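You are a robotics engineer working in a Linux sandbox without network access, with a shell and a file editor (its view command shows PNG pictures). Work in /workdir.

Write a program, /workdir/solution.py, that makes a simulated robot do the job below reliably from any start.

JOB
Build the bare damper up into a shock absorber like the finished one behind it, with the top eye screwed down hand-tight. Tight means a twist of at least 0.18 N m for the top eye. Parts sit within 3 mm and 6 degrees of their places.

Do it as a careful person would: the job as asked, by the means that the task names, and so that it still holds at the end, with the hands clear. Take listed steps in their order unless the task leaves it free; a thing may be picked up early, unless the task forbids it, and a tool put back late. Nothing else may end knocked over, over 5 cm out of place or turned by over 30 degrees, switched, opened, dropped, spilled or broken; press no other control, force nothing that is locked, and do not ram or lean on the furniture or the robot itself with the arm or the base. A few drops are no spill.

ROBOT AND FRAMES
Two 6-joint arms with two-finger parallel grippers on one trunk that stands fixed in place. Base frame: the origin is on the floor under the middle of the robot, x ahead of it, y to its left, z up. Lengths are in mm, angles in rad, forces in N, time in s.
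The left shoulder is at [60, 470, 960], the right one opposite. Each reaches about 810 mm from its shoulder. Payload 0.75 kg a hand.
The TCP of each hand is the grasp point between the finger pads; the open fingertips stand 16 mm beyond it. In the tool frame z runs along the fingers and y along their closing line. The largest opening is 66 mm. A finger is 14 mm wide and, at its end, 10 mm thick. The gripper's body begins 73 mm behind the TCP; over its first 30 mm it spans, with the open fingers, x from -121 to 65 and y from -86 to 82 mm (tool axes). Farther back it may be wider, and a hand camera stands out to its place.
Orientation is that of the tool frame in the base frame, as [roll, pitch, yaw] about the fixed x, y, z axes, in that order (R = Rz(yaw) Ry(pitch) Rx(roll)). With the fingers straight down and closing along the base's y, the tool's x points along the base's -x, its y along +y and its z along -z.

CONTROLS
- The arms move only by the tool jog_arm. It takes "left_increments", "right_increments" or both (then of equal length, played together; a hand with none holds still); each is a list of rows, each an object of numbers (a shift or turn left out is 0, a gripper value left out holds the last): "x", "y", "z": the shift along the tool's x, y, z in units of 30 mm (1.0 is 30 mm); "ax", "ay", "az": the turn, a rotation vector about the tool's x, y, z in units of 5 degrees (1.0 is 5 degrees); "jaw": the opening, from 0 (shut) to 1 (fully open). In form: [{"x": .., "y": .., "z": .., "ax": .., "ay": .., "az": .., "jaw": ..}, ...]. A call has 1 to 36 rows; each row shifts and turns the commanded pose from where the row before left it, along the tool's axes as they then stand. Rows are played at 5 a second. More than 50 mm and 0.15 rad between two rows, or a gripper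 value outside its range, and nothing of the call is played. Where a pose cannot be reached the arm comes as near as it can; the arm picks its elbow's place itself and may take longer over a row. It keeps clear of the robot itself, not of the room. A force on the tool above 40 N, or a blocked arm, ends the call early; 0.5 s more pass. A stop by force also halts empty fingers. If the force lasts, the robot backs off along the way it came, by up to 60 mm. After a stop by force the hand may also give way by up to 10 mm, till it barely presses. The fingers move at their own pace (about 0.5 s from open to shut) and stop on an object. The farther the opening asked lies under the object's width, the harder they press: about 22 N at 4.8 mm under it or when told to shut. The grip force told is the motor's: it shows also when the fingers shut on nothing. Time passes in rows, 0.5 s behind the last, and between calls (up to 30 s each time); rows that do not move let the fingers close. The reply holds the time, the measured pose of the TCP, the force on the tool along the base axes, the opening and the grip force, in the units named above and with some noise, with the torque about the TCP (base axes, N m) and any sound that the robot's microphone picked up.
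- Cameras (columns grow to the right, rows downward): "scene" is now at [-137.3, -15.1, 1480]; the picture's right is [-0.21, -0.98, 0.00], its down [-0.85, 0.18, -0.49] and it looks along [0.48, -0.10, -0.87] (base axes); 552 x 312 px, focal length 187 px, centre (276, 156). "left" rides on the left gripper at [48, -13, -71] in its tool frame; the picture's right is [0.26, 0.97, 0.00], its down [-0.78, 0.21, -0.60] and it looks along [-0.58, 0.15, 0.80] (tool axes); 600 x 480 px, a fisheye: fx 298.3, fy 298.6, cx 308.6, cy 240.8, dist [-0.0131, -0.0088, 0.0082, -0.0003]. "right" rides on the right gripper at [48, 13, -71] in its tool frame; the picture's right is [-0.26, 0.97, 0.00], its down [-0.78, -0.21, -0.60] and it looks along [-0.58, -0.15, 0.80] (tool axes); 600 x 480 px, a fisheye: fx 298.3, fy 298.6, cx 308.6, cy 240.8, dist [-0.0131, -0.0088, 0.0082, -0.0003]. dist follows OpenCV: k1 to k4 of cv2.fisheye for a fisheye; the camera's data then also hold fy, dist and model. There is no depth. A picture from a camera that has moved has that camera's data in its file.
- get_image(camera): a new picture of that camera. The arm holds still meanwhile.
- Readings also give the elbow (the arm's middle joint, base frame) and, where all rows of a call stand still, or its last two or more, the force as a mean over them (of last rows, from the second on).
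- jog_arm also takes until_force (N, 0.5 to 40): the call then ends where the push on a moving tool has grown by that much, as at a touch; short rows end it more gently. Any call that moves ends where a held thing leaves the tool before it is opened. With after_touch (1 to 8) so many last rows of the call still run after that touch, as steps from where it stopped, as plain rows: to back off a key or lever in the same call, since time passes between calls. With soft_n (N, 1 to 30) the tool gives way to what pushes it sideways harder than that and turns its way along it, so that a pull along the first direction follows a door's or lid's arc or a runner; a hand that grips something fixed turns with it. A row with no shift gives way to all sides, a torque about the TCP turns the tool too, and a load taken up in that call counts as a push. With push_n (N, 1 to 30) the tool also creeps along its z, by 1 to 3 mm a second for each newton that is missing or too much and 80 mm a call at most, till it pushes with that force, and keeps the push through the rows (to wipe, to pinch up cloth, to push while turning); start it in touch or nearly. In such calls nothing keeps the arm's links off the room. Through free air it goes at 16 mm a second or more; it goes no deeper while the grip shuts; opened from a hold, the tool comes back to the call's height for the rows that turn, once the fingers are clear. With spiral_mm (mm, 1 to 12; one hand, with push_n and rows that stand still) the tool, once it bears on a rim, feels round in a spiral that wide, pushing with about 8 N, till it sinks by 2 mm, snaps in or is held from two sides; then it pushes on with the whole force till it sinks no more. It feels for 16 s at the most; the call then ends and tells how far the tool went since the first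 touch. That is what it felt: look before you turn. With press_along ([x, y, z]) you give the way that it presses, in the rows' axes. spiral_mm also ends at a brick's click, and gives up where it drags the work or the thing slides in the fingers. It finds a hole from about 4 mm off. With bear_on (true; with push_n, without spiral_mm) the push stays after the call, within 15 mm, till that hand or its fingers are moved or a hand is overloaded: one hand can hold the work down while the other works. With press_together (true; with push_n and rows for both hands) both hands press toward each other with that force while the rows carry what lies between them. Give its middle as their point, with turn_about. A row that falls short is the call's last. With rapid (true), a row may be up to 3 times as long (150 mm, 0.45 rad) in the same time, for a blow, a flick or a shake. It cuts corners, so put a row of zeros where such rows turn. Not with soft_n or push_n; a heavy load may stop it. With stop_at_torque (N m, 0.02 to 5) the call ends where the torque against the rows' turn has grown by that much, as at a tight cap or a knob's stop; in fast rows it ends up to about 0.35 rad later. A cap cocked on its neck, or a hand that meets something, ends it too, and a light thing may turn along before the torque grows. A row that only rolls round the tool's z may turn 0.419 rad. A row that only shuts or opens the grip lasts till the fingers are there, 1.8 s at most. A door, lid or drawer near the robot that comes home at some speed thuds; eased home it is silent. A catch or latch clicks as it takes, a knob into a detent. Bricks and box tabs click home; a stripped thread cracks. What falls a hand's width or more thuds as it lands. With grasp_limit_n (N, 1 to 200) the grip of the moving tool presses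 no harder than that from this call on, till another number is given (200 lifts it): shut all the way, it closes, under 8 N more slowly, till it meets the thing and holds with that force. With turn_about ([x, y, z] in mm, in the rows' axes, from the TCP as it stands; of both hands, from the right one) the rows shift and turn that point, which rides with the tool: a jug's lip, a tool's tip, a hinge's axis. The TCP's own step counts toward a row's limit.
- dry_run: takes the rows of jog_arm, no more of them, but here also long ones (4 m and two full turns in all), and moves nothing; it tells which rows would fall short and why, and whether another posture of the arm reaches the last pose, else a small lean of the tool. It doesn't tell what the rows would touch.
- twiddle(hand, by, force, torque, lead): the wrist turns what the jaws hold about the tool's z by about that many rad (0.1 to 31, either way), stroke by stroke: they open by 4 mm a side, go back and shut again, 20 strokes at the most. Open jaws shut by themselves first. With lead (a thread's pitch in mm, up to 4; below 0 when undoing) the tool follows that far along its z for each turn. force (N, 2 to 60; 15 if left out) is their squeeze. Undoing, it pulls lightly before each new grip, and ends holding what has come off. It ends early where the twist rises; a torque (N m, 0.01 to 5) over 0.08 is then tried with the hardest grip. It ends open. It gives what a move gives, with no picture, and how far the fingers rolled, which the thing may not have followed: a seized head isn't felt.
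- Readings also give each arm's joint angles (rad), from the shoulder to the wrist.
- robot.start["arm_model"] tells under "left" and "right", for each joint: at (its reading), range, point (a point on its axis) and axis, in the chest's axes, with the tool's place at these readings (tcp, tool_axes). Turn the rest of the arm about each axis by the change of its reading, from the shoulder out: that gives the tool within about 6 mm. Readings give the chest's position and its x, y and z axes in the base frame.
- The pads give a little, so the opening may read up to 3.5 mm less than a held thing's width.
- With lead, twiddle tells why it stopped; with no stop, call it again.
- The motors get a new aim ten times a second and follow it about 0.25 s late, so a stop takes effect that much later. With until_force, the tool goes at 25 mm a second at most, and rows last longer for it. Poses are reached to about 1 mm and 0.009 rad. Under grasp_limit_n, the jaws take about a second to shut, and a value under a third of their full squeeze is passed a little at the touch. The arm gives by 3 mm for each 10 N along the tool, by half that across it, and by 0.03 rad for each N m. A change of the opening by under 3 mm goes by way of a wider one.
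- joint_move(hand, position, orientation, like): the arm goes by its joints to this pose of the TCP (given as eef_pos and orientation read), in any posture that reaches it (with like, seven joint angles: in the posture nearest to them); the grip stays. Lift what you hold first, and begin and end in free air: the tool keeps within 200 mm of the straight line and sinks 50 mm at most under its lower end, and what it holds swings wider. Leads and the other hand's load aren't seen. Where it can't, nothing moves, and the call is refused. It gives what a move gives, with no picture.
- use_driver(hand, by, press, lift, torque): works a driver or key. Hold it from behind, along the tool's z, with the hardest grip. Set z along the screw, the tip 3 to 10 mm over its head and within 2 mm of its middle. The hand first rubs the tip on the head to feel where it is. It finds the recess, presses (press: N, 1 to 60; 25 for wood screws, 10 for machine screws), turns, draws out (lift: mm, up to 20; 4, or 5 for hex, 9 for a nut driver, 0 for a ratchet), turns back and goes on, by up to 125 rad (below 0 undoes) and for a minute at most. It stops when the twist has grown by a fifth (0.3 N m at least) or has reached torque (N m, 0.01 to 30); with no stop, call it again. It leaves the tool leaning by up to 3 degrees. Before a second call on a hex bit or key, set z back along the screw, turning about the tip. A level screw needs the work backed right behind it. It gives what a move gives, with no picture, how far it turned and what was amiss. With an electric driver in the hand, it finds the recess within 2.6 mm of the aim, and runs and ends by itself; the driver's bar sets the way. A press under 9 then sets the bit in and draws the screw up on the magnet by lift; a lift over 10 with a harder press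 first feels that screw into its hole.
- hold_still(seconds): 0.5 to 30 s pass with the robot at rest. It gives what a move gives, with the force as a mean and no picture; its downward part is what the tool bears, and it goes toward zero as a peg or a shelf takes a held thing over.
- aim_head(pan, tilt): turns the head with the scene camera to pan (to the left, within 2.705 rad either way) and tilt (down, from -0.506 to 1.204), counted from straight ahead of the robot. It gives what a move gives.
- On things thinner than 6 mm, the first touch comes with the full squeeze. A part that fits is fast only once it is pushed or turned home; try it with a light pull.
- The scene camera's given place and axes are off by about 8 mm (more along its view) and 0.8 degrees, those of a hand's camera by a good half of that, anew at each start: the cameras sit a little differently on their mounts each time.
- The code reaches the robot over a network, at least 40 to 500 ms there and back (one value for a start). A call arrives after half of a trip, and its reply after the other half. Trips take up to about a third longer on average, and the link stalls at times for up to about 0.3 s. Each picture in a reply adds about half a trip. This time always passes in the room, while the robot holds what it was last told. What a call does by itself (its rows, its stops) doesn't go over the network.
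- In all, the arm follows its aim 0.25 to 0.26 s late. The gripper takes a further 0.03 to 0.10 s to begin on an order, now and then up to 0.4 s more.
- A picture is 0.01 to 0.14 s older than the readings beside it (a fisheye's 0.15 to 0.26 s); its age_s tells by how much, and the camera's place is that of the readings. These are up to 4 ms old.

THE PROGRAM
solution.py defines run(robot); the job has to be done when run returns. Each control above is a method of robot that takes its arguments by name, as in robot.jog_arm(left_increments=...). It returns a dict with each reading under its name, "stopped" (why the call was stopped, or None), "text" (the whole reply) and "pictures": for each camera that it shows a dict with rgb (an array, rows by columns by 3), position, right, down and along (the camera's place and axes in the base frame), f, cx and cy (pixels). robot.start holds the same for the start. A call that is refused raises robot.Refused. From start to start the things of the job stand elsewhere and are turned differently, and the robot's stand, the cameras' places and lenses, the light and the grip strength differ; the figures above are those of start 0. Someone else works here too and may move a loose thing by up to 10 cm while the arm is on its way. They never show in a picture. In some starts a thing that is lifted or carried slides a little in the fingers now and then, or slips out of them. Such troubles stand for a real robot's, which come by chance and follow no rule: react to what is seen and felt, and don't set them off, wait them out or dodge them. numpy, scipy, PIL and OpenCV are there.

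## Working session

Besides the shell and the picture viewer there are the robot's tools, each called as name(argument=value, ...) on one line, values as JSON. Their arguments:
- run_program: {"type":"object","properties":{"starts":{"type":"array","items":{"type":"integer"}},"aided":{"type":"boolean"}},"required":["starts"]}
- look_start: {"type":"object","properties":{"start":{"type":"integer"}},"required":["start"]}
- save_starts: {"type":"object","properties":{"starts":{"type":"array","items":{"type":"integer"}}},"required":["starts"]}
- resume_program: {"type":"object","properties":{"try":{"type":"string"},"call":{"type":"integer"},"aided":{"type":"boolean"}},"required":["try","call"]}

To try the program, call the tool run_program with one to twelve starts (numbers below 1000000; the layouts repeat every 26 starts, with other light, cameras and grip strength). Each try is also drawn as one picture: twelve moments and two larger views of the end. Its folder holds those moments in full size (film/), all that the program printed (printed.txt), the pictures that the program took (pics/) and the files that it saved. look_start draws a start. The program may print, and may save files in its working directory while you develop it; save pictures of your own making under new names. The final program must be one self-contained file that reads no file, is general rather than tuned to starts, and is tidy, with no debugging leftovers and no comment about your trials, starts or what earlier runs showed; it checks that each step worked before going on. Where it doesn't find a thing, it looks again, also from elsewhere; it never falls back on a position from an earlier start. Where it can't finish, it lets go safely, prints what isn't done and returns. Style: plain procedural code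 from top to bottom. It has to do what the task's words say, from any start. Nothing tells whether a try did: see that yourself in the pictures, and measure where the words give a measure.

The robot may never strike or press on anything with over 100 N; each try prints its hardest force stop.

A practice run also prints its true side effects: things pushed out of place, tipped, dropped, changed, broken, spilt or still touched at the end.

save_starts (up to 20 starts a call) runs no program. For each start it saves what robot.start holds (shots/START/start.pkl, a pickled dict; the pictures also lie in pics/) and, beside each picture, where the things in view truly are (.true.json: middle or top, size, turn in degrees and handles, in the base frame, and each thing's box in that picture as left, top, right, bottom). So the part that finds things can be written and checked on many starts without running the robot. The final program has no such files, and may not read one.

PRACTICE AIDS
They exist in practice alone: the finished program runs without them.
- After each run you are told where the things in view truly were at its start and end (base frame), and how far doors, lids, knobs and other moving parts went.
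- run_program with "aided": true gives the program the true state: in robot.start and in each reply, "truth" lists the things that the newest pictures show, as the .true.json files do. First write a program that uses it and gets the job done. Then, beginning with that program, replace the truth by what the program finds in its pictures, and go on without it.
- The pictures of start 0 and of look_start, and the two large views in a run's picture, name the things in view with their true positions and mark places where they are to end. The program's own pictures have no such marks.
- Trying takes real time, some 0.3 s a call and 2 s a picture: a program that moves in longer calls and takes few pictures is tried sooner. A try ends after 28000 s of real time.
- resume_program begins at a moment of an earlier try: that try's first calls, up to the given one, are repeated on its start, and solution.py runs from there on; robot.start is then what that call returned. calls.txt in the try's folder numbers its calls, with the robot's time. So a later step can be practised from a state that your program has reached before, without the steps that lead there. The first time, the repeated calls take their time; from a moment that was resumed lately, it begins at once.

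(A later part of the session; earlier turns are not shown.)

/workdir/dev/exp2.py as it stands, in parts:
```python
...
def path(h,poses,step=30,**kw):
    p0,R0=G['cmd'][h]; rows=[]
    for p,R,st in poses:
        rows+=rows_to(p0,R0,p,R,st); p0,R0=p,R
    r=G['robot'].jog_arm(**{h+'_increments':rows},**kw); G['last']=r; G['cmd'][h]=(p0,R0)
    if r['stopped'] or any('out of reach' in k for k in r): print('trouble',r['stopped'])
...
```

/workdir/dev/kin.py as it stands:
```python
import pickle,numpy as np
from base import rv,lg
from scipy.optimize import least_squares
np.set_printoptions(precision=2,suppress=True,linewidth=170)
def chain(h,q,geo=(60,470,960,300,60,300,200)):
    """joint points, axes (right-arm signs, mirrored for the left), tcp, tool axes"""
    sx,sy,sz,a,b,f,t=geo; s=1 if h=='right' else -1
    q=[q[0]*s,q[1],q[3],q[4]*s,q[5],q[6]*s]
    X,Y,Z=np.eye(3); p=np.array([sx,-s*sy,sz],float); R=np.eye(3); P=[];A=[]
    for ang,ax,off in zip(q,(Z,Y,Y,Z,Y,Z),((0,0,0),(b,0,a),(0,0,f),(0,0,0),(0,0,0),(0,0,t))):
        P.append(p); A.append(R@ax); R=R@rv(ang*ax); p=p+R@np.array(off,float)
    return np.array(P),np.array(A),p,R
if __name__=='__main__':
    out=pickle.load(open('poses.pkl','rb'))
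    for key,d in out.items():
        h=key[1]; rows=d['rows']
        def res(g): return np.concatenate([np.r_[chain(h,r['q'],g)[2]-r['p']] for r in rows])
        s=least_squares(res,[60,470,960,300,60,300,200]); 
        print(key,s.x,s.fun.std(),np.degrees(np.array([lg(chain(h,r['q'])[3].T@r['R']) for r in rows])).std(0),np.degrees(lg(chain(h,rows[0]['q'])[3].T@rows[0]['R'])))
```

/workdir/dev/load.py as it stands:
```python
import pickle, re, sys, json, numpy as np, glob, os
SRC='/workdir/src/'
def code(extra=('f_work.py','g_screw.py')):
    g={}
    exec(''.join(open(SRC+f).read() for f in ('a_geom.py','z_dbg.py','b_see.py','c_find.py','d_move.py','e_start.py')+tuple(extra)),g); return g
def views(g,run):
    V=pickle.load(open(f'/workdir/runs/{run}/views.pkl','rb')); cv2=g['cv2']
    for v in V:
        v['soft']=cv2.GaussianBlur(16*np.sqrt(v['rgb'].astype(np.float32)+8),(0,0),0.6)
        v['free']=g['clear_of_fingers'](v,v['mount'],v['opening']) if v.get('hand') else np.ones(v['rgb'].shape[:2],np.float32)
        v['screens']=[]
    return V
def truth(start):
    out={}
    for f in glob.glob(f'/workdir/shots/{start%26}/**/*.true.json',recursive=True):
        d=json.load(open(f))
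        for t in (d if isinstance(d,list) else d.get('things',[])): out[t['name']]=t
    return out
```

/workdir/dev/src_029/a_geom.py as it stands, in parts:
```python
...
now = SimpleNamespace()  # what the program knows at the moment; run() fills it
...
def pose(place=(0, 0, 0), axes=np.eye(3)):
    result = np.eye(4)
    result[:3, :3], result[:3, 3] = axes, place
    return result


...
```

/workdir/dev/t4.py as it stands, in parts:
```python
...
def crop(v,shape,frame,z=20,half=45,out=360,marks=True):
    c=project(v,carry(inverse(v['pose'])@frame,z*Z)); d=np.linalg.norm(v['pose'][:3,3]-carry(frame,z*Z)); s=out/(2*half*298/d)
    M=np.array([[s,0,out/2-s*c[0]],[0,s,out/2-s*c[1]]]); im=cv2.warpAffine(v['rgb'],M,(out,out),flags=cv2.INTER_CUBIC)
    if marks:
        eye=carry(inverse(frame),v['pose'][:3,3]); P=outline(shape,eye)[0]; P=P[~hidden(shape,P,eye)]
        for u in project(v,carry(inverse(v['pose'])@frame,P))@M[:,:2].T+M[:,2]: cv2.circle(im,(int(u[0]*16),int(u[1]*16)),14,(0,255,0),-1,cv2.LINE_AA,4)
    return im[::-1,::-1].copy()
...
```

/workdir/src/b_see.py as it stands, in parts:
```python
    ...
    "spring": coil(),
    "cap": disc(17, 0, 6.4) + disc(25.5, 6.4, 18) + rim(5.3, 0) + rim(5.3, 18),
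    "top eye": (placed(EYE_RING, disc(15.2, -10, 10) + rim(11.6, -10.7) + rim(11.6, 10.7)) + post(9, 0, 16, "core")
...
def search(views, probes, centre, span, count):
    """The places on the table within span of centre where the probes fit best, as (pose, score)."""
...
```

```bash
cd /workdir; for s in 1 16; do echo "#### $s"; sed -n '/checkpoint/,$p' runs/030_start$s/log.txt | grep -v "picture\|route\|damper" | cut -c1-190 | awk '!(/candidate/ && $NF<0.45)' | head -120; done
```

```text
#### 1
 80.0 checkpoint cap call 24
 80.0 === overturn cap 2.05 44 12.98 right
100.7   truth [('cap', [402.0, -145.0, 739.0], -100.0, 0)]
100.7 close look cap [ 0.52  2.01 -1.61  0.    0.    1.97] 0.82
100.7   candidate cap 1.00 [ 401.73 -154.23  728.38] -0.71 1.28 0.82
100.7 close look top eye [-0.84  1.05  1.36  0.    0.   -0.02] 0.71
105.4   truth [('cap', [402.0, -145.0, 739.0], -100.0, 0)]
105.4 close look cap [-0.54 -0.4   1.57  0.    0.   -1.42] 0.77
105.4   candidate cap 1.00 [ 402.43 -154.37  730.  ] 2.35 1.23 0.77
105.4 close look top eye [-0.48 -0.13  2.23  0.    0.    0.49] 0.75
111.8 gripped cap 49.50 33.10
128.3 === recover cap
139.0   truth [('cap', [415.0, -210.0, 739.0], -179.0, 180)]
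139.0   candidate cap 1.00 [ 421.75 -218.04  728.53] 2.23 1.44 0.80
139.0   candidate cap -1.00 [ 422.86 -217.04  730.25] -1.84 1.44 0.76
139.0   candidate cap 0.00 [ 422.47 -218.91  728.89] 29.46 1.44 0.50
139.0 === plan cap 0.22 right 0.00 38.23
144.3   truth [('cap', [415.0, -210.0, 739.0], -179.0, 180)]
144.3 close look cap [-0.5   0.66 -3.77  0.    0.    1.93] 0.71
144.3   candidate cap 1.00 [ 421.18 -217.41  726.26] 2.03 1.42 0.71
144.3   candidate cap -1.00 [ 420.95 -217.49  732.62] 0.69 1.42 0.70
148.8   truth [('cap', [415.0, -210.0, 739.0], -179.0, 180)]
148.8 close look cap [-0.38  0.   -0.91  0.    0.    1.18] 0.64
148.8   candidate cap 1.00 [ 420.82 -217.43  725.4 ] 1.40 1.44 0.65
148.8   candidate cap -1.00 [ 420.71 -217.52  731.56] -2.87 1.44 0.58
155.4 gripped cap 50.00 33.00
155.4   truth [('cap', [414.0, -209.0, 739.0], -179.0, 180)]
155.4 in hand cap [ 0.27  0.03  0.58 -1.08  0.96 -0.  ] [ 2.45 -0.12 20.82] 0.68 50.00
165.7 checkpoint collar call 51
165.7 === overturn collar 2.05 44 13.52 left
180.1   truth [('collar', [306.0, 112.0, 739.0], 62.0, 0)]
180.1 close look collar [-3.75  0.27  1.15  0.    0.   -0.52] 0.68
180.1   candidate collar 1.00 [284.41  96.19 731.2 ] -2.32 1.20 0.68
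180.1   candidate collar -1.00 [284.51  96.24 721.94] 4.06 1.20 0.53
184.6   truth [('collar', [306.0, 112.0, 739.0], 62.0, 0)]
184.6 close look collar [-0.68 -0.09  0.08  0.    0.    0.14] 0.69
184.6   candidate collar 1.00 [284.98  96.55 731.21] -2.63 1.18 0.69
184.6   candidate collar -1.00 [285.09  96.59 721.05] -0.19 1.18 0.46
191.7 gripped collar 49.70 33.10
207.6 === recover collar
218.1   truth [('collar', [408.0, 108.0, 739.0], 170.0, 180)]
218.1   candidate collar 1.00 [389.18  95.39 732.17] -1.39 1.20 0.52
218.1   candidate collar -1.00 [386.55  99.23 730.99] 0.31 1.20 0.78
218.1   candidate collar -0.56 [387.49  98.04 729.31] 125.86 1.20 0.69
218.1 === tip over collar 30 inf right [ 0.  0. -1.] -0.00
218.1 === tip over collar 44 13.14 left [ 0.7  -0.   -0.71] 0.70
229.4   truth [('collar', [408.0, 108.0, 739.0], 170.0, 180)]
229.4 close look collar [-2.21  1.    1.28  0.    0.    1.07] 0.77
229.4   candidate collar -1.00 [384.16  98.75 731.27] -1.57 1.13 0.76
233.8   truth [('collar', [408.0, 108.0, 739.0], 170.0, 180)]
233.8 close look collar [ 0.28  1.28 -0.65  0.    0.   -0.76] 0.82
233.8   candidate collar -1.00 [383.64  99.94 730.6 ] -1.16 1.19 0.82
240.9 gripped collar 49.70 33.20
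270.1   truth [('collar', [408.0, 109.0, 739.0], -110.0, 0)]
270.1   candidate collar 1.00 [387.79  99.76 729.93] 0.25 1.20 0.67
270.1   candidate collar -1.00 [385.59 102.87 728.55] -1.12 1.20 0.76
270.1   candidate collar -0.56 [386.51 101.72 727.03] 126.40 1.20 0.65
270.1 === tip over collar 30 inf right [ 0.  0. -1.] -0.00
270.1 === tip over collar 44 13.14 left [ 0.7  -0.   -0.71] 0.70
281.6   truth [('collar', [408.0, 109.0, 739.0], -110.0, 0)]
281.6 close look collar [-2.99 -0.62 -8.6   0.    0.   -1.67] 0.46
281.6   candidate collar 1.00 [383.61 100.74 730.33] 1.11 1.13 0.81
281.6   candidate collar -1.00 [383.53 100.61 721.41] -0.37 1.13 0.46
281.6 === plan collar 1.33 left 22.00 -82.89
290.6   truth [('collar', [408.0, 109.0, 739.0], -110.0, 0)]
290.6 close look collar [0.99 1.18 2.18 0.   0.   0.57] 0.72
290.6   candidate collar 1.00 [384.56 101.94 732.16] -1.09 1.17 0.72
290.6   candidate collar -1.00 [384.5  102.35 722.16] 4.56 1.17 0.48
295.6   truth [('collar', [408.0, 109.0, 739.0], -110.0, 0)]
295.6 close look collar [ 0.8   0.35 -0.23  0.    0.    3.2 ] 0.68
295.6   candidate collar 1.00 [385.36 102.33 731.95] 4.82 0.94 0.68
303.3 gripped collar 49.50 33.20
303.3   truth [('collar', [411.0, 108.0, 739.0], -110.0, 1)]
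303.3 in hand collar [ 0.14 -0.28  0.28 -0.48 -0.45 -0.03] [ 5.8   0.13 16.49] 0.62 49.50
314.5 checkpoint cap call 96
314.5 === overturn cap 1.57 27 1.95 right
331.8   truth [('cap', [413.0, -211.0, 739.0], -172.0, 180)]
331.8 close look cap [ 0.59 -0.85 -1.69  0.    0.   -0.9 ] 0.63
331.8   candidate cap 1.00 [ 419.77 -217.49  724.59] 1.27 1.37 0.66
331.8   candidate cap -1.00 [ 419.87 -216.76  731.02] -3.97 1.37 0.80
331.8 === overturn cap 1.57 44 inf right
331.8 === overturn cap 1.57 54 inf right
331.8 checkpoint collar call 100
331.8 === overturn collar 1.90 30 11.73 left
352.9   truth [('collar', [409.0, 109.0, 739.0], -115.0, 0)]
352.9 close look collar [-1.1  -2.04 -0.93  0.    0.    1.52] 0.80
352.9   candidate collar 1.00 [385.69 100.02 730.8 ] -2.99 1.15 0.81
352.9   candidate collar -1.00 [385.6   99.87 722.13] -0.41 1.15 0.50
357.7   truth [('collar', [409.0, 109.0, 739.0], -115.0, 0)]
357.7 close look collar [ 0.43  1.29  0.24  0.    0.   -2.05] 0.74
357.7   candidate collar 1.00 [385.22 101.3  731.24] -0.56 1.18 0.74
357.7   candidate collar -1.00 [385.21 101.24 720.93] 5.55 1.18 0.46
364.5 gripped collar 49.70 33.40
381.2 === recover collar
391.3   truth [('collar', [345.0, 97.0, 739.0], 36.0, 180)]
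391.3   candidate collar 1.00 [323.8   81.53 731.48] 0.07 1.20 0.56
391.3   candidate collar -1.00 [321.62  84.01 730.68] 0.23 1.20 0.80
391.3   candidate collar -0.56 [322.32  83.32 730.82] 132.25 1.20 0.65
391.3 === tip over collar 30 inf right [ 0.  0. -1.] -0.00
391.3 === tip over collar 44 13.09 left [ 0.7  -0.   -0.71] 0.70
403.4   truth [('collar', [345.0, 97.0, 739.0], 36.0, 180)]
403.4 close look collar [-1.66  0.66  1.91  0.    0.   -0.05] 0.72
403.4   candidate collar -1.00 [323.21  84.79 731.89] -0.73 1.20 0.71
408.3   truth [('collar', [345.0, 97.0, 739.0], 36.0, 180)]
408.3 close look collar [-0.2   0.16 -0.52  0.    0.    0.19] 0.74
408.3   candidate collar -1.00 [323.46  84.83 731.35] -1.70 1.17 0.74
415.3 gripped collar 49.70 32.90
442.8   truth [('collar', [410.0, 109.0, 739.0], -143.0, 0)]
442.8   candidate collar 1.00 [388.26  99.32 730.17] -0.61 1.20 0.67
442.8   candidate collar -1.00 [386.09 102.61 728.76] -0.30 1.20 0.75
442.8   candidate collar -0.56 [387.16 101.29 727.01] 128.08 1.20 0.65
442.8 === tip over collar 30 inf right [ 0.  0. -1.] -0.00
442.8 === tip over collar 44 13.15 left [ 0.7  -0.   -0.71] 0.70
452.9   truth [('collar', [410.0, 109.0, 739.0], -143.0, 0)]
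452.9 close look collar [-1.83 -1.16 -8.39  0.    0.    2.15] 0.48
452.9   candidate collar 1.00 [385.35 100.68 730.87] 1.54 1.13 0.81
452.9   candidate collar -1.00 [385.29 100.59 721.64] 1.23 1.13 0.48
452.9 === plan collar 1.31 left 22.00 -82.46
460.6   truth [('collar', [410.0, 109.0, 739.0], -143.0, 0)]
460.6 close look collar [1.09 1.6  1.64 0.   0.   0.74] 0.74
#### 16
 81.2 checkpoint cap call 25
 81.2 === overturn cap 2.05 44 13.64 right
109.5   truth [('cap', [512.0, -190.0, 739.0], -133.0, 0)]
109.5 close look bump stop [-4.02  0.56  0.54  0.    0.    0.6 ] 0.80
109.5 close look cap [-0.21 -0.73  0.56  0.    0.   -2.45] 0.81
109.5   candidate cap 1.00 [ 500.18 -175.21  730.55] 0.08 1.30 0.81
114.8   truth [('cap', [512.0, -190.0, 739.0], -133.0, 0)]
114.8 close look cap [ 0.13 -0.42  0.35  0.    0.   -2.63] 0.81
114.8   candidate cap 1.00 [ 500.02 -175.65  730.87] 0.38 1.30 0.80
121.7 gripped cap 49.70 28.40
132.8   jog right {} None {'right hand out of reach, approached as far as the arm can': 'row 10 (row 10: joint 5 at its end (1 is at the shoulder); short by 5.0 mm and 0.052 rad)'}
134.2   jog right {} None {'right hand out of reach, approached as far as the arm can': 'row 1 (row 1: joint 5 at its end (1 is at the shoulder); short by 17.0 mm and 0.017 rad)'}
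135.3   jog right {} None {'right hand out of reach, approached as far as the arm can': 'row 1 (row 1: joint 5 at its end (1 is at the shoulder); short by 14.0 mm and 0.017 rad)'}
135.3 checkpoint collar call 37
143.4   HEARD thud
145.8 checkpoint cap call 39
149.4   truth [('cap', [349.0, -355.0, 739.0], 126.0, 0)]
149.4   candidate cap 1.00 [ 340.25 -345.36  729.97] 0.23 1.30 0.83
149.4   candidate cap -1.00 [ 342.35 -345.38  731.53] 0.89 1.30 0.48
149.4 === overturn cap 1.57 27 1.21 right
162.7   truth [('cap', [349.0, -355.0, 739.0], 126.0, 0)]
162.7 close look collar [0.66 2.35 1.   0.   0.   4.44] 0.73
162.7 close look cap [ 0.66 -0.7   2.03  0.    0.    0.87] 0.75
162.7   candidate cap 1.00 [ 340.32 -344.39  732.02] 1.36 1.29 0.75
167.5   truth [('cap', [349.0, -355.0, 739.0], 126.0, 0)]
167.5 close look cap [-0.09  0.1   0.82  0.    0.    1.57] 0.71
167.5   candidate cap 1.00 [ 340.3  -344.51  732.85] 4.14 1.34 0.72
173.8 gripped cap 49.90 28.10
190.2 === recover cap
197.3   truth [('cap', [291.0, -379.0, 755.0], -127.0, 90)]
197.3   candidate cap 0.00 [ 285.84 -371.91  728.78] 143.30 0.92 0.72
197.3   candidate cap 1.00 [ 388.59 -251.54  730.66] 0.93 0.73 0.65
197.3   candidate cap -1.00 [ 383.58 -251.62  730.36] 0.03 0.73 0.51
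197.3   candidate cap 0.00 [ 378.2  -255.89  729.52] 30.11 0.73 0.67
197.3 === tip over cap 30 0.29 right [ 0.56 -0.   -0.83] 0.56
207.2   truth [('cap', [291.0, -379.0, 755.0], -127.0, 90)]
207.2 close look cap [-0.22  0.7  -0.34  0.    0.    0.94] 0.70
207.2   candidate cap 0.00 [ 285.57 -372.61  729.57] 144.26 0.77 0.70
211.6   truth [('cap', [291.0, -379.0, 755.0], -127.0, 90)]
211.6 close look cap [-0.79 -0.24  0.9   0.    0.    0.09] 0.70
211.6   candidate cap 0.00 [ 286.38 -372.86  730.59] 144.34 0.84 0.70
219.4 gripped cap 49.80 27.80
238.0   truth [('cap', [271.0, -328.0, 739.0], 33.0, 0)]
238.0   candidate cap 1.00 [ 261.84 -318.92  729.9 ] -0.26 1.30 0.83
238.0   candidate cap -1.00 [ 263.09 -318.05  731.41] -3.34 1.30 0.48
238.0 === plan cap 0.57 right 0.00 35.74
244.3   truth [('cap', [248.0, -236.0, 739.0], 29.0, 0)]
244.3 close look cap [-2.37  1.79  0.01  0.    0.   -0.02] 0.04
244.3   candidate cap 1.00 [ 245.84 -260.34  730.95] -2.17 0.78 0.76
250.3   truth [('cap', [248.0, -236.0, 739.0], 29.0, 0)]
250.3   candidate cap 1.00 [ 236.05 -226.36  729.69] 0.25 1.34 0.85
250.3   candidate cap -1.00 [ 237.09 -223.43  730.34] 2.09 1.34 0.47
250.3   candidate cap 0.00 [ 233.34 -233.61  729.87] 63.59 1.34 0.52
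250.3 === plan cap 1.29 right 12.00 -179.75
263.4   truth [('cap', [248.0, -236.0, 739.0], 29.0, 0)]
263.4 close look cap [-0.29 -0.    1.06  0.    0.   -0.19] 0.78
263.4   candidate cap 1.00 [ 235.74 -226.37  731.03] -0.29 1.27 0.78
268.2   truth [('cap', [248.0, -236.0, 739.0], 29.0, 0)]
268.2 close look cap [-0.96 -0.72  0.21  0.    0.    5.21] 0.76
268.2   candidate cap 1.00 [ 234.78 -227.08  731.25] 5.24 1.28 0.76
276.4 gripped cap 50.10 28.10
276.4   truth [('cap', [248.0, -236.0, 739.0], 29.0, 0)]
276.4 in hand cap [ 1.18 -0.06  0.96 -0.09 -1.23  0.02] [ 5.53 -0.03 20.26] 0.64 50.10
287.6 checkpoint collar call 87
287.6 === overturn collar 1.90 30 12.74 right
308.7   truth [('collar', [408.0, -259.0, 739.0], -21.0, 0)]
308.7 close look collar [-1.03  1.11  0.48  0.    0.    2.46] 0.73
308.7   candidate collar 1.00 [ 396.74 -248.71  730.49] 6.16 1.20 0.73
308.7   candidate collar -1.00 [ 396.84 -248.85  721.56] -0.22 1.20 0.51
313.7   truth [('collar', [408.0, -259.0, 739.0], -21.0, 0)]
313.7 close look collar [-0.43 -0.26  0.12  0.    0.    0.09] 0.73
313.7   candidate collar 1.00 [ 397.14 -249.    730.59] -0.73 1.19 0.72
313.7   candidate collar -1.00 [ 397.16 -249.09  720.33] 4.77 1.19 0.45
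321.1 gripped collar 49.60 28.60
341.9 === recover collar
354.3   truth [('collar', [387.0, -344.0, 739.0], 24.0, 180)]
354.3   candidate collar 1.00 [ 383.09 -330.51  731.36] 0.70 1.20 0.54
354.3   candidate collar -1.00 [ 378.15 -333.53  729.34] -0.48 1.20 0.77
354.3   candidate collar -0.56 [ 380.92 -331.8   727.46] -150.03 1.20 0.73
354.3 === tip over collar 30 inf right [ 0.  0. -1.] -0.00
354.3 === tip over collar 44 12.29 right [ 0.7  -0.   -0.71] 0.70
368.4   truth [('collar', [387.0, -344.0, 739.0], 24.0, 180)]
368.4 close look collar [-1.14 -0.73  0.35  0.    0.   -0.14] 0.75
368.4   candidate collar -1.00 [ 378.36 -332.21  730.34] 0.93 1.19 0.76
372.9   truth [('collar', [387.0, -344.0, 739.0], 24.0, 180)]
372.9 close look collar [ 0.02 -0.41 -0.58  0.    0.    1.06] 0.80
372.9   candidate collar -1.00 [ 378.05 -331.95  729.76] -1.38 1.18 0.80
380.5 gripped collar 49.80 28.30
384.8   jog right {} None {'right hand out of reach, approached as far as the arm can': 'row 16 (row 16: joint 5 at its end (1 is at the shoulder); short by 4.0 mm and 0.0 rad)'}
389.4   jog right {} None {'right hand out of reach, approached as far as the arm can': 'row 18 (row 18: joint 5 at its end (1 is at the shoulder); short by 2.0 mm and 0.052 rad)'}
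415.2   truth [('collar', [389.0, -359.0, 739.0], 95.0, 0)]
415.2   candidate collar 1.00 [ 381.17 -347.32  728.58] -1.26 1.18 0.78
415.2   candidate collar -1.00 [ 377.75 -348.94  726.93] 0.18 1.18 0.72
415.2   candidate collar -0.56 [ 378.94 -349.01  726.37] -157.81 1.18 0.60
415.2 === plan collar 0.06 right 0.00 22.74
421.1   truth [('collar', [389.0, -359.0, 739.0], 95.0, 0)]
421.1 close look collar [-0.2  -0.03 -0.08  0.    0.    3.21] 0.76
421.1   candidate collar 1.00 [ 380.97 -347.34  729.95] 3.06 1.17 0.76
421.1   candidate collar -1.00 [ 380.34 -347.36  721.33] 3.09 1.17 0.52
427.1   truth [('collar', [389.0, -359.0, 739.0], 95.0, 0)]
427.1 close look collar [-0.41  0.22  1.88  0.    0.   -1.44] 0.72
427.1   candidate collar 1.00 [ 380.53 -347.13  731.86] 0.56 1.14 0.73
427.1   candidate collar -1.00 [ 380.32 -347.16  721.69] -2.58 1.14 0.54
435.3 gripped collar 49.90 28.40
435.3   truth [('collar', [389.0, -358.0, 739.0], 95.0, 0)]
435.3 in hand collar [-0.31  0.15 -0.33  0.44  0.88 -0.  ] [ 4.17  0.25 14.81] 0.68 49.90
```

```bash
cd /workdir && for s in 9 21 19 7; do echo "#### $s"; sed -n '/checkpoint/,$p' runs/030_start$s/log.txt | grep -v "picture\|damper\|close look\|candidate" | cut -c1-200 | awk '{k=$0; sub(/^ *[0-9.]+ /,"",k); if (k!=p) print; p=k}' | head -75; done; python3 - <<'E'
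import pickle
s=pickle.load(open('/workdir/shots/1/start.pkl','rb')); m=s['arm_model']['right']
print([ (j['range']) for j in (m['joints'] if 'joints' in m else m) ] if True else m)
E
```

```text
#### 9
 79.6 checkpoint cap call 24
 79.6   route right 875 68.39
 93.4   truth [('cap', [402.0, -275.0, 739.0], -138.0, 0)]
 93.4 === overturn cap 2.05 44 13.82 right
 93.4   route right 875 36.09
102.2   truth [('cap', [428.0, -325.0, 739.0], -138.0, 0)]
102.2 === overturn cap 2.05 44 13.82 right
102.2   route right 875 46.26
107.0   truth [('cap', [434.0, -337.0, 739.0], -138.0, 0)]
107.0 === overturn cap 2.05 54 6.95 right
107.0   route right 875 46.49
112.4   truth [('cap', [434.0, -337.0, 739.0], -138.0, 0)]
112.4 checkpoint collar call 32
112.4   route right 875 48.19
120.5   truth [('collar', [379.0, -39.0, 739.0], 10.0, 0)]
120.5 === overturn collar 2.05 44 13.98 left
120.5   route right 875 119.81
127.1   route left 875 82.81
137.6   truth [('collar', [379.0, -39.0, 739.0], 10.0, 0)]
150.2 gripped collar 49.80 33.10
150.2   route left 875 63.85
176.4   HEARD thud, thud
177.8 === recover collar
177.8   route left 875 73.28
189.9   route right 875 55.05
194.7   truth [('collar', [902.0, 260.0, 9.0], -159.0, 0)]
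194.7   route right 875 45.47
200.6   route left 875 132.96
206.0   truth [('collar', [902.0, 260.0, 9.0], -159.0, 0)]
206.0   route left 875 120.96
213.7   route right 875 79.95
220.3   truth [('collar', [902.0, 260.0, 9.0], -159.0, 0)]
220.3   route right 875 68.02
229.2   route left 875 118.93
236.4   truth [('collar', [902.0, 260.0, 9.0], -159.0, 0)]
236.4   route left 875 108.04
246.7   route right 875 112.06
252.7   truth [('collar', [902.0, 260.0, 9.0], -159.0, 0)]
252.7   route right 875 104.29
262.9   route left 875 158.43
272.2   truth [('collar', [902.0, 260.0, 9.0], -159.0, 0)]
272.2 === tip over collar 30 8.63 right [ 0.34 -0.   -0.94] -0.34
272.2   route left 875 149.99
288.2   route right 875 80.41
293.4   truth [('collar', [902.0, 260.0, 9.0], -159.0, 0)]
293.4   route right 875 105.36
298.6   truth [('collar', [902.0, 260.0, 9.0], -159.0, 0)]
298.6   route right 875 154.15
306.1   route left 875 110.84
312.9   truth [('collar', [902.0, 260.0, 9.0], -159.0, 0)]
312.9   route left 875 95.74
322.4   route right 875 167.96
328.8   truth [('collar', [902.0, 260.0, 9.0], -159.0, 0)]
328.8 === tip over collar 30 12.95 right [ 0.34  0.   -0.94] -0.34
328.8   route right 875 80.37
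337.7   truth [('collar', [902.0, 260.0, 9.0], -159.0, 0)]
337.7   route right 875 78.82
346.2   truth [('collar', [902.0, 260.0, 9.0], -159.0, 0)]
346.2 === tip over collar 30 8.85 right [ 0.64 -0.   -0.76] 0.64
346.2   route right 875 84.05
354.7   truth [('collar', [902.0, 260.0, 9.0], -159.0, 0)]
354.7   route right 875 113.18
361.6   truth [('collar', [902.0, 260.0, 9.0], -159.0, 0)]
361.6 === tip over collar 30 8.74 right [ 0.64 -0.   -0.76] 0.64
361.6   route right 875 84.05
369.9   truth [('collar', [902.0, 260.0, 9.0], -159.0, 0)]
369.9   route right 875 113.24
376.9   truth [('collar', [902.0, 260.0, 9.0], -159.0, 0)]
376.9 === tip over collar 30 8.82 right [ 0.64 -0.   -0.76] 0.64
376.9   route right 875 84.05
385.4   truth [('collar', [902.0, 260.0, 9.0], -159.0, 0)]
385.4   route right 875 113.49
393.1   truth [('collar', [902.0, 260.0, 9.0], -159.0, 0)]
393.1 === tip over collar 30 8.80 right [ 0.64 -0.   -0.76] 0.64
393.1   route right 875 84.05
#### 21
 83.0 checkpoint cap call 24
 83.0 === overturn cap 2.05 44 12.77 right
 83.0   route right 875 47.36
109.7   truth [('cap', [359.0, -253.0, 739.0], 38.0, 0)]
121.4 gripped cap 49.80 33.50
121.4   route right 875 35.51
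139.5 === recover cap
139.5   route right 875 34.66
150.4   truth [('cap', [462.0, -263.0, 739.0], 99.0, 180)]
150.4 === plan cap 0.17 right 0.00 36.73
150.4   route right 875 65.86
155.8   truth [('cap', [462.0, -263.0, 739.0], 99.0, 180)]
155.8 === tip over cap 30 inf right [ 0.  0. -1.] -0.00
155.8 === tip over cap 44 12.95 right [ 0.7  -0.   -0.71] 0.70
155.8   route right 875 38.69
169.9   truth [('cap', [462.0, -263.0, 739.0], 99.0, 180)]
182.8 gripped cap 49.60 33.10
182.8   route right 950 37.16
205.1   route right 875 38.42
215.9   truth [('cap', [467.0, -264.0, 739.0], -138.0, 0)]
215.9 === plan cap 0.16 right 0.00 36.55
215.9   route right 875 59.69
222.0   truth [('cap', [467.0, -264.0, 739.0], -138.0, 0)]
235.3 gripped cap 49.60 32.70
235.3   truth [('cap', [467.0, -264.0, 739.0], -138.0, 0)]
235.3 in hand cap [-0.14 -0.16 -0.38  0.23  0.22  0.02] [ 1.77 -0.05 18.48] 0.62 49.60
235.3   route right 875 57.48
246.7 checkpoint collar call 69
246.7 === overturn collar 2.05 44 14.94 right
246.7   route right 1000 37.30
262.5   truth [('collar', [353.0, 41.0, 739.0], 175.0, 0)]
276.1 gripped collar 49.80 32.60
276.1   route right 1025 40.61
300.0 === recover collar
300.0   route right 950 35.70
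314.7   truth [('collar', [564.0, -75.0, 739.0], -82.0, 180)]
314.7 === tip over collar 30 inf right [ 0.  0. -1.] -0.00
314.7 === tip over collar 44 14.81 right [ 0.7  -0.   -0.71] 0.70
314.7   route right 900 31.24
328.4   truth [('collar', [564.0, -75.0, 739.0], -82.0, 180)]
341.5 gripped collar 49.70 33.10
341.5   route right 1025 42.07
358.1   jog right {} None {'right hand out of reach, approached as far as the arm can': 'row 33 (row 33: joint 5 at its end (1 is at the shoulder); short by 4.0 mm and 0.087 rad)'}
358.1   route right 975 36.74
360.1   jog right {} None {'right hand out of reach, approached as far as the arm can': 'row 3 (row 3: joint 5 at its end (1 is at the shoulder); short by 4.0 mm and 0.087 rad)'}
360.1   route right 975 39.17
384.8   route right 1000 42.36
387.4   jog right {} None {'right hand out of reach, approached as far as the arm can': 'row 7 (row 7: joint 5 at its end (1 is at the shoulder); short by 17.0 mm and 0.0 rad)'}
387.4   route right 1000 42.02
388.6   jog right {} None {'right hand out of reach, approached as far as the arm can': 'row 1 (row 1: joint 5 at its end (1 is at the shoulder); short by 18.0 mm and 0.017 rad)'}
388.6   route right 1000 42.33
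389.9   jog right {} None {'right hand out of reach, approached as far as the arm can': 'row 1 (row 1: joint 5 at its end (1 is at the shoulder); short by 19.0 mm and 0.017 rad)'}
389.9 checkpoint cap call 105
389.9   route right 1000 42.45
391.1   jog right {} None {'right hand out of reach, approached as far as the arm can': 'row 1 (row 1: joint 5 at its end (1 is at the shoulder); short by 7.0 mm and 0.0 rad)'}
391.1   route right 1000 42.69
392.4   jog right {} None {'right hand out of reach, approached as far as the arm can': 'row 1 (row 1: joint 5 at its end (1 is at the shoulder); short by 19.0 mm and 0.017 rad)'}
392.4   route right 1000 42.39
393.6   jog right {} None {'right hand out of reach, approached as far as the arm can': 'row 1 (row 1: joint 5 at its end (1 is at the shoulder); short by 18.0 mm and 0.017 rad)'}
393.6 checkpoint collar call 108
393.6   route right 1000 42.62
394.8   jog right {} None {'right hand out of reach, approached as far as the arm can': 'row 1 (row 1: joint 5 at its end (1 is at the shoulder); short by 8.0 mm and 0.0 rad)'}
394.8   route right 1000 42.88
396.1   jog right {} None {'right hand out of reach, approached as far as the arm can': 'row 1 (row 1: joint 5 at its end (1 is at the shoulder); short by 7.0 mm and 0.0 rad)'}
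396.1   route right 1000 42.84
397.3   jog right {} None {'right hand out of reach, approached as far as the arm can': 'row 1 (row 1: joint 5 at its end (1 is at the shoulder); short by 8.0 mm and 0.0 rad)'}
397.3   route right 875 46.52
#### 19
 76.6 checkpoint cap call 23
 76.6 === overturn cap 2.05 44 18.26 right
 76.6   route right 900 32.93
102.5   truth [('cap', [400.0, -144.0, 739.0], -8.0, 0)]
113.2 gripped cap 49.50 32.60
113.2   route right 875 38.44
130.2 === recover cap
130.2   route right 875 60.76
140.3   truth [('cap', [437.0, -99.0, 739.0], 93.0, 180)]
140.3 === plan cap 2.00 right 32.00 131.31
140.3   route right 875 55.65
148.9   truth [('cap', [457.0, -59.0, 739.0], 94.0, 180)]
148.9 === tip over cap 30 inf right [ 0.  0. -1.] -0.00
148.9 === tip over cap 44 17.87 right [ 0.7  -0.   -0.71] 0.70
148.9   route right 875 34.66
163.5   truth [('cap', [470.0, -31.0, 739.0], 95.0, 180)]
163.5   route right 875 32.61
173.9   truth [('cap', [470.0, -31.0, 739.0], 95.0, 180)]
173.9 === plan cap 2.64 right 32.00 -20.66
173.9   route right 875 51.00
182.7   truth [('cap', [470.0, -31.0, 739.0], 95.0, 180)]
194.0 gripped cap 50.00 33.10
194.0   truth [('cap', [470.0, -30.0, 739.0], 95.0, 180)]
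194.0 in hand cap [-0.34  0.09  1.87 -1.15 -2.5   0.  ] [10.27 -0.05 18.81] 0.51 50.00
194.0   route right 875 46.13
204.6 checkpoint collar call 58
204.6 === overturn collar 2.05 44 12.75 left
204.6   route right 875 44.90
217.3   route left 875 43.46
235.9 gripped collar 49.90 33.50
235.9   route left 925 31.05
254.2 === recover collar
254.2   route left 875 32.94
265.8 === tip over collar 30 inf right [ 0.  0. -1.] -0.00
265.8 === tip over collar 44 11.91 left [ 0.7  -0.   -0.71] 0.70
265.8   route left 875 43.04
289.8 gripped collar 49.60 33.50
289.8   route left 925 30.26
308.4   route left 875 33.10
320.2 === tip over collar 30 inf right [ 0.  0. -1.] -0.00
320.2 === tip over collar 44 11.83 left [ 0.7  -0.   -0.71] 0.70
320.2   route left 925 51.56
332.3 === plan collar 0.02 left 0.00 -35.80
332.3   route left 925 46.09
354.4 gripped collar 49.70 33.30
354.4 in hand collar [ 0.81 -0.75 -0.05 -0.7   0.43 -0.02] [ 3.01 -0.06 17.44] 0.66 49.70
354.4   route left 875 56.53
365.5 checkpoint cap call 104
365.5 === overturn cap 1.57 27 4.72 left
365.5   route left 975 31.09
380.8 === overturn cap 1.57 44 inf right
380.8 === overturn cap 1.57 54 inf right
380.8 checkpoint collar call 107
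380.8 === overturn collar 1.90 30 11.47 left
380.8   route left 1025 42.70
397.5   jog left {} None {'left hand out of reach, approached as far as the arm can': 'row 14 (row 14: joint 5 at its end (1 is at the shoulder); short by 4.0 mm and 0.052 rad)'}
397.5   route left 925 49.78
414.1 gripped collar 49.30 33.40
414.1   route left 950 30.66
414.1   HEARD thud, thud
421.1   jog left {} stopped in row 31 (left hand): the held thing left the tool; the commanded pose is now the measured one {'heard': 'thud, thud'}
421.1   route left 875 36.18
421.1   HEARD thud
#### 7
 78.1 checkpoint cap call 24
 78.1 === overturn cap 2.05 44 inf right
 78.1 === overturn cap 2.05 54 inf right
 78.1 checkpoint collar call 24
 78.1 === overturn collar 2.05 44 inf right
 78.1 === overturn collar 2.05 54 11.98 left
 78.1   route right 875 84.72
104.0   route left 875 66.67
115.4   truth [('collar', [415.0, -23.0, 739.0], -84.0, 0)]
127.5 gripped collar 50.00 26.40
127.5   route left 875 47.35
149.0 === recover collar
149.0   route left 875 47.76
160.5   truth [('collar', [301.0, 48.0, 739.0], -111.0, 180)]
160.5 === tip over collar 30 inf right [ 0.  0. -1.] -0.00
160.5 === tip over collar 44 13.76 left [ 0.7  -0.   -0.71] 0.70
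160.5   route left 875 82.81
171.5   truth [('collar', [301.0, 48.0, 739.0], -111.0, 180)]
176.1   truth [('collar', [244.0, -8.0, 739.0], -110.0, 180)]
176.1   route left 875 82.81
184.0   truth [('collar', [244.0, -8.0, 739.0], -110.0, 180)]
184.0 === tip over collar 30 inf right [ 0.  0. -1.] -0.00
184.0 === tip over collar 44 13.81 left [ 0.7  -0.   -0.71] 0.70
184.0   route left 875 35.60
195.4   truth [('collar', [244.0, -8.0, 739.0], -110.0, 180)]
206.5 gripped collar 49.80 26.20
206.5   route left 875 36.90
224.4   route left 875 50.28
235.6   truth [('collar', [298.0, 35.0, 739.0], -135.0, 0)]
235.6 === tip over collar 30 inf right [ 0.  0. -1.] -0.00
235.6 === tip over collar 44 13.77 left [ 0.7  -0.   -0.71] 0.70
235.6   route left 875 80.35
247.6   truth [('collar', [298.0, 35.0, 739.0], -135.0, 0)]
247.6 === plan collar 0.81 right 12.00 71.10
247.6   route left 875 83.79
258.1   route right 875 30.06
265.2   truth [('collar', [298.0, 35.0, 739.0], -135.0, 0)]
277.1 gripped collar 49.80 25.80
277.1   truth [('collar', [298.0, 34.0, 739.0], -135.0, 0)]
277.1 in hand collar [-0.   -0.29 -0.59  0.18  0.33 -0.01] [ 4.44 -0.07 15.95] 0.57 49.80
277.1   route right 875 61.85
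288.2 checkpoint cap call 77Traceback (most recent call last):
  File "<stdin>", line 2, in <module>
KeyError: 'arm_model'
```

```bash
cd /workdir/dev && cat > t20.py <<'E'
# offline: dimensions of the cap's spigot from views of the upside-down cap
from load import *
g=code(); now=g['now']; g['note']=lambda *a:None; pose,turn,Z=g['pose'],g['turn'],g['Z']
data=[]
for run in ('030_start1','030_start21','030_start19'):
    V=views(g,run); log=open(f'/workdir/runs/{run}/log.txt').read()
    for m in re.finditer(r"truth \[\('cap', \[.*?\], \S+ 180\)\]\n.*picture (\d+).*\n(?:.*\n)??.*close look cap",log):
        v=V[int(m.group(1))]; f=v['state']['loose']['cap']
        sh=g['placed'](g['UPSIDE_DOWN'],g['SHAPES']['cap']); fr,s,_=g['fit']([v],sh,f,g['ON_TABLE'],(8,5,3,2,1.5,1,.8))
        if s>.4: data.append((v,fr)); print(run,m.group(1),round(s,2),fr[:3,3].round(1))
disc,rim=g['disc'],g['rim']
for h in (5.5,6.4,7.5):
  for r in (15,16,16.5,17,17.5,18,18.5,19):
    sh=g['placed'](g['UPSIDE_DOWN'],disc(r,0,h)+disc(25.5,h,18)+rim(5.3,0))
    res=[g['fit']([v],sh,fr,g['ON_TABLE'],(2,1.5,1,.8)) for v,fr in data]
    print(h,r,np.round([x[1] for x in res],2),'%.3f'%np.mean([x[1] for x in res]),'z %.1f'%np.mean([x[0][2,3] for x in res]))
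E
python3 t20.py
```

```text
030_start1 12 0.7 [ 421.  -217.5  732.3]
030_start1 13 0.56 [ 420.8 -217.5  731.1]
030_start1 25 0.78 [ 419.9 -216.9  728.9]
030_start21 12 0.63 [ 468.1 -262.5  731.1]
030_start21 13 0.73 [ 464.5 -261.8  729.7]
030_start21 14 0.73 [ 464.1 -261.4  729.5]
030_start19 12 0.59 [447.5 -86.4 729.6]
030_start19 15 0.55 [479.3 -19.1 730.3]
030_start19 16 0.51 [480.6 -20.3 728.9]
5.5 15 [0.76 0.67 0.79 0.7  0.75 0.76 0.67 0.65 0.53] 0.698 z 729.7
5.5 16 [0.62 0.55 0.79 0.56 0.74 0.64 0.61 0.56 0.52] 0.622 z 728.7
5.5 16.5 [0.62 0.55 0.74 0.57 0.68 0.64 0.57 0.56 0.55] 0.607 z 729.9
5.5 17 [0.71 0.58 0.8  0.64 0.73 0.75 0.63 0.58 0.56] 0.664 z 730.0
5.5 17.5 [0.73 0.61 0.81 0.68 0.76 0.69 0.66 0.6  0.59] 0.682 z 729.2
5.5 18 [0.69 0.59 0.81 0.64 0.69 0.67 0.64 0.59 0.57] 0.653 z 728.7
5.5 18.5 [0.64 0.54 0.69 0.59 0.6  0.61 0.6  0.57 0.5 ] 0.591 z 728.6
5.5 19 [0.57 0.52 0.57 0.52 0.51 0.49 0.54 0.53 0.42] 0.518 z 728.9
6.4 15 [0.75 0.68 0.79 0.7  0.76 0.75 0.65 0.65 0.57] 0.699 z 730.3
6.4 16 [0.62 0.52 0.76 0.55 0.74 0.63 0.62 0.56 0.53] 0.615 z 729.8
6.4 16.5 [0.62 0.54 0.73 0.56 0.67 0.67 0.57 0.53 0.52] 0.600 z 730.5
6.4 17 [0.7  0.57 0.8  0.64 0.73 0.73 0.59 0.55 0.54] 0.651 z 730.5
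6.4 17.5 [0.72 0.59 0.81 0.66 0.76 0.64 0.61 0.58 0.53] 0.656 z 730.0
6.4 18 [0.67 0.57 0.8  0.62 0.67 0.64 0.62 0.57 0.5 ] 0.628 z 729.6
6.4 18.5 [0.63 0.52 0.66 0.58 0.59 0.59 0.6  0.56 0.42] 0.572 z 729.3
6.4 19 [0.57 0.51 0.56 0.51 0.52 0.48 0.53 0.52 0.39] 0.511 z 729.5
7.5 15 [0.73 0.66 0.79 0.69 0.76 0.73 0.62 0.62 0.52] 0.679 z 731.0
7.5 16 [0.63 0.5  0.76 0.55 0.74 0.61 0.62 0.56 0.52] 0.610 z 730.7
7.5 16.5 [0.63 0.5  0.72 0.56 0.68 0.66 0.59 0.51 0.5 ] 0.594 z 731.3
7.5 17 [0.69 0.54 0.8  0.63 0.73 0.68 0.61 0.53 0.5 ] 0.633 z 731.6
7.5 17.5 [0.68 0.56 0.81 0.64 0.74 0.6  0.63 0.57 0.51] 0.639 z 730.9
7.5 18 [0.65 0.54 0.78 0.6  0.65 0.59 0.63 0.59 0.38] 0.600 z 730.2
7.5 18.5 [0.61 0.48 0.64 0.57 0.59 0.56 0.58 0.57 0.35] 0.550 z 730.1
7.5 19 [0.58 0.49 0.56 0.51 0.52 0.47 0.53 0.51 0.34] 0.500 z 730.2
```

```bash
cd /workdir/dev && python3 - <<'E'
t=open('t20.py').read()
t=t[:t.index('for h in')]+'''
post=g['post']
def sc(tag,s):
    sh=g['placed'](g['UPSIDE_DOWN'],s)
    res=[g['fit']([v],sh,fr,g['ON_TABLE'],(2,1.5,1,.8)) for v,fr in data]
    print(tag,np.round([x[1] for x in res],2),'%.3f'%np.mean([x[1] for x in res]),'z %.1f'%np.mean([x[0][2,3] for x in res]))
F=disc(25.5,6.4,18)
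for r in (14,14.5,15,15.5): sc(('top',r),F+post(r,0,6.4,'core')+rim(r,0)+rim(5.3,0))
for r in (17,17.5,18): sc(('base',r),F+post(r,2,6.4,'core')+rim(r,6.4)+rim(5.3,0))
for c in (1,2,3,4): sc(('both',c),F+post(14.8,0,6.4,'core')+rim(14.8,0)+disc(17.5,c,6.4)+rim(5.3,0))
sc('cone',F+post(15.5,0,6.4,'core')+rim(14.8,0)+rim(17.5,6.4)+rim(5.3,0))
for r in (5.3,6,6.5): sc(('hole',r),F+post(15.5,0,6.4,'core')+rim(14.8,0)+rim(17.5,6.4)+rim(r,0))
'''
exec(t)
E
cd /workdir; python3 - <<'E'
from PIL import Image
a=Image.open('runs/029_start109/pics/150_right.png').rotate(180).crop((190,240,390,410)).resize((800,680),Image.LANCZOS).point(lambda v:min(255,int(v*2.2)))
a.save('/tmp/m.png')
E
```

```text
030_start1 12 0.7 [ 421.  -217.5  732.3]
030_start1 13 0.56 [ 420.8 -217.5  731.1]
030_start1 25 0.78 [ 419.9 -216.9  728.9]
030_start21 12 0.63 [ 468.1 -262.5  731.1]
030_start21 13 0.73 [ 464.5 -261.8  729.7]
030_start21 14 0.73 [ 464.1 -261.4  729.5]
030_start19 12 0.59 [447.5 -86.4 729.6]
030_start19 15 0.55 [479.3 -19.1 730.3]
030_start19 16 0.51 [480.6 -20.3 728.9]
('top', 14) [0.62 0.55 0.59 0.57 0.56 0.57 0.57 0.58 0.55] 0.574 z 730.7
('top', 14.5) [0.74 0.65 0.68 0.67 0.64 0.69 0.64 0.66 0.6 ] 0.664 z 730.8
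('top', 15) [0.77 0.72 0.79 0.72 0.75 0.76 0.7  0.7  0.65] 0.729 z 730.4
('top', 15.5) [0.74 0.69 0.81 0.7  0.77 0.78 0.69 0.69 0.63] 0.722 z 729.6
('base', 17) [0.76 0.7  0.78 0.71 0.71 0.75 0.72 0.71 0.63] 0.718 z 730.5
('base', 17.5) [0.78 0.74 0.79 0.72 0.75 0.76 0.74 0.74 0.68] 0.743 z 730.2
('base', 18) [0.77 0.73 0.79 0.72 0.75 0.77 0.74 0.73 0.65] 0.738 z 729.9
('both', 1) [0.74 0.61 0.79 0.68 0.75 0.7  0.63 0.58 0.57] 0.673 z 730.5
('both', 2) [0.75 0.65 0.8  0.69 0.76 0.75 0.65 0.6  0.57] 0.692 z 730.6
('both', 3) [0.76 0.66 0.8  0.69 0.77 0.77 0.67 0.61 0.58] 0.702 z 730.9
('both', 4) [0.76 0.66 0.81 0.69 0.77 0.77 0.7  0.64 0.59] 0.709 z 731.0
cone [0.76 0.68 0.79 0.7  0.75 0.74 0.7  0.68 0.63] 0.714 z 731.0
('hole', 5.3) [0.76 0.68 0.79 0.7  0.75 0.74 0.7  0.68 0.63] 0.714 z 731.0
('hole', 6) [0.75 0.66 0.8  0.69 0.76 0.69 0.73 0.67 0.64] 0.710 z 731.0
('hole', 6.5) [0.79 0.69 0.82 0.71 0.77 0.75 0.76 0.71 0.67] 0.739 z 731.1
```

View /tmp/m.png

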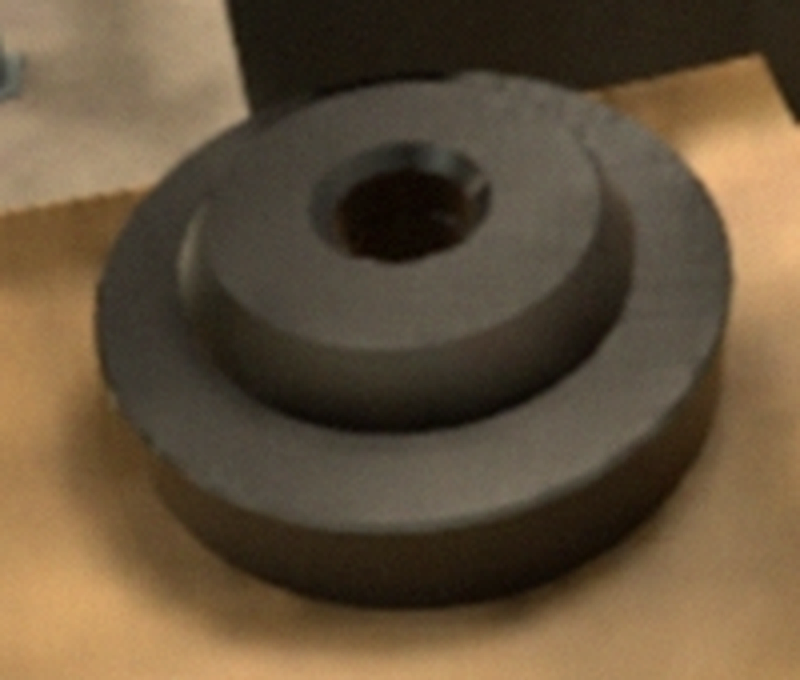

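```bash
cd /workdir/src && python3 - <<'E'
def sub(f,a,b):
    t=open(f).read(); assert t.count(a)==1,(f,a,t.count(a))
    open(f,'w').write(t.replace(a,b))
sub('b_see.py','"cap": disc(17, 0, 6.4) + disc(25.5, 6.4, 18) + rim(5.3, 0) + rim(5.3, 18),',
 '"cap": (post(15.2, 0, 6.4, "core") + rim(6.5, 0) + rim(15.2, 0) + rim(17.7, 6.4)\n            + disc(25.5, 6.4, 18) + rim(5.3, 18)),')
E
cd ../dev; cat > t21.py <<'E'
# offline: scores of both ways up, on views with known truth
from load import *
g=code(); now=g['now']; g['note']=lambda *a:None; pose,turn,Z=g['pose'],g['turn'],g['Z']
out=[]
for run in sys.argv[1:]:
    if not os.path.exists(f'/workdir/runs/{run}/views.pkl'): continue
    V=views(g,run); log=open(f'/workdir/runs/{run}/log.txt').read()
    for m in re.finditer(r"truth \[\('(cap|collar)', \[\S+ \S+ 739.0\], \S+ (180|0)\)\]\n.*picture (\d+).*\n((?:.*\n){0,5})",log):
        name,flip,v=m.group(1),int(m.group(2)),V[int(m.group(3))]; rest=m.group(4).split('truth')[0]
        c=re.search(r'candidate %s \S+ \[(.*?)\]'%name,rest)
        if 'close look '+name in rest: f=v['state']['loose'][name]; kind='near'
        elif c: f=pose([*map(float,c.group(1).split()[:2]),730]); kind='far'
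        else: continue
        vars(now).update(v['state']); now.rest={k:np.eye(4) for k in now.loose}
        r=[g['fit_part'](name,[v],f,x) for x in (g['STANDING'],g['UPSIDE_DOWN'])]
        if max(x[1] for x in r)>.42: out.append((name,flip,kind,r[0][1],r[1][1],run,v['n']))
for name in ('cap','collar'):
  for flip in (0,180):
    for kind in ('near','far'):
        o=sorted((x for x in out if x[:3]==(name,flip,kind)),key=lambda x:x[3]-x[4])
        if len(o)>14: o=o[:10]+o[-3:]
        print(name,flip,kind,len([x for x in out if x[:3]==(name,flip,kind)]),' '.join('%.2f/%.2f'%x[3:5] for x in o))
E
python3 t21.py $(cd ../runs; ls -d 025_* 028_* 030_*)
```

```text
cap 0 near 36 0.76/0.28 0.76/0.29 0.74/0.25 0.82/0.34 0.76/0.27 0.77/0.27 0.78/0.28 0.77/0.26 0.69/0.18 0.64/0.14 0.80/0.18 0.78/0.14 0.80/0.16
cap 0 far 8 0.80/0.45 0.79/0.43 0.78/0.42 0.77/0.40 0.83/0.47 0.80/0.43 0.85/0.46 0.83/0.44
cap 180 near 7 0.49/0.78 0.55/0.80 0.63/0.83 0.58/0.77 0.58/0.71 0.59/0.71 0.71/0.77
cap 180 far 4 0.78/0.81 0.80/0.81 0.75/0.74 0.79/0.75
collar 0 near 40 0.68/0.53 0.70/0.55 0.65/0.49 0.69/0.53 0.68/0.49 0.69/0.50 0.73/0.51 0.69/0.47 0.75/0.53 0.71/0.48 0.81/0.46 0.81/0.44 0.73/0.31
collar 0 far 8 0.67/0.76 0.67/0.75 0.69/0.75 0.69/0.75 0.76/0.74 0.77/0.72 0.72/0.66 0.78/0.72
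collar 180 near 7 0.18/0.76 0.23/0.77 0.22/0.75 0.41/0.83 0.42/0.81 0.35/0.72 0.39/0.72
collar 180 far 6 0.51/0.80 0.52/0.78 0.56/0.80 0.54/0.77 0.57/0.79 0.57/0.73
```

```bash
cd /workdir; grep -n "1[5-7][0-9]\.[0-9] s" runs/030_start9/calls.txt; grep " 4[0-2][0-9]\.[0-9] s" runs/030_start19/calls.txt; ls runs/030_start9/film runs/030_start19/film; python3 - <<'E'
import pickle,glob
V=pickle.load(open('/workdir/runs/030_start9/views.pkl','rb'))
for v in V[9:16]: print(v['n'],v.get('hand'),v['joints'].round(2))
V=pickle.load(open('/workdir/runs/030_start19/views.pkl','rb'))
for v in V[-4:]: print(v['n'],v.get('hand'),v['joints'].round(2))
E
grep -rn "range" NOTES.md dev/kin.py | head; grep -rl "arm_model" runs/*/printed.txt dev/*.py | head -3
```

```text
43:43 150.2 s jog_arm
44:44 158.3 s jog_arm
45:45 165.9 s jog_arm
46:46 171.2 s jog_arm
47:47 176.4 s jog_arm
48:48 177.8 s jog_arm
110 401.0 s jog_arm
111 402.0 s joint_move
112 402.1 s get_image
113 407.2 s jog_arm
114 407.5 s get_image
115 410.7 s jog_arm
116 412.8 s jog_arm
117 414.1 s jog_arm
118 421.1 s jog_arm
119 427.7 s jog_arm
runs/030_start19/film:
00_0s.png
01_18s.png
02_44s.png
03_64s.png
04_103s.png
05_129s.png
06_173s.png
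07_205s.png
08_247s.png
09_298s.png
10_381s.png
11_428s.png

runs/030_start9/film:
00_0s.png
01_33s.png
02_54s.png
03_94s.png
04_121s.png
05_150s.png
06_186s.png
07_247s.png
08_306s.png
09_393s.png
10_465s.png
11_566s.png
9 right [ 0.72  0.01  1.82  0.09  1.18 -0.04]
10 right [0.16 0.66 1.66 0.76 1.33 0.68]
11 right [0.16 0.66 1.66 0.76 1.34 0.68]
12 right [0.17 0.62 1.69 0.71 1.27 0.72]
13 right [ 0.44 -0.18  2.04  0.1   1.16 -0.04]
14 left [-0.83  0.78  1.41 -1.01  0.65 -1.5 ]
15 left [-0.83  0.87  1.42 -1.1   0.62 -1.37]
27 left [-0.68  0.49  2.05 -0.    0.6  -0.06]
28 left [-0.94  0.87  1.14  0.34  0.56  2.59]
29 left [-0.66  0.8   1.34 -0.04  1.77 -0.03]
30 left [-0.66  0.9   1.35 -0.04  1.69 -0.02]
runs/004_start1/printed.txt
dev/base.py
```

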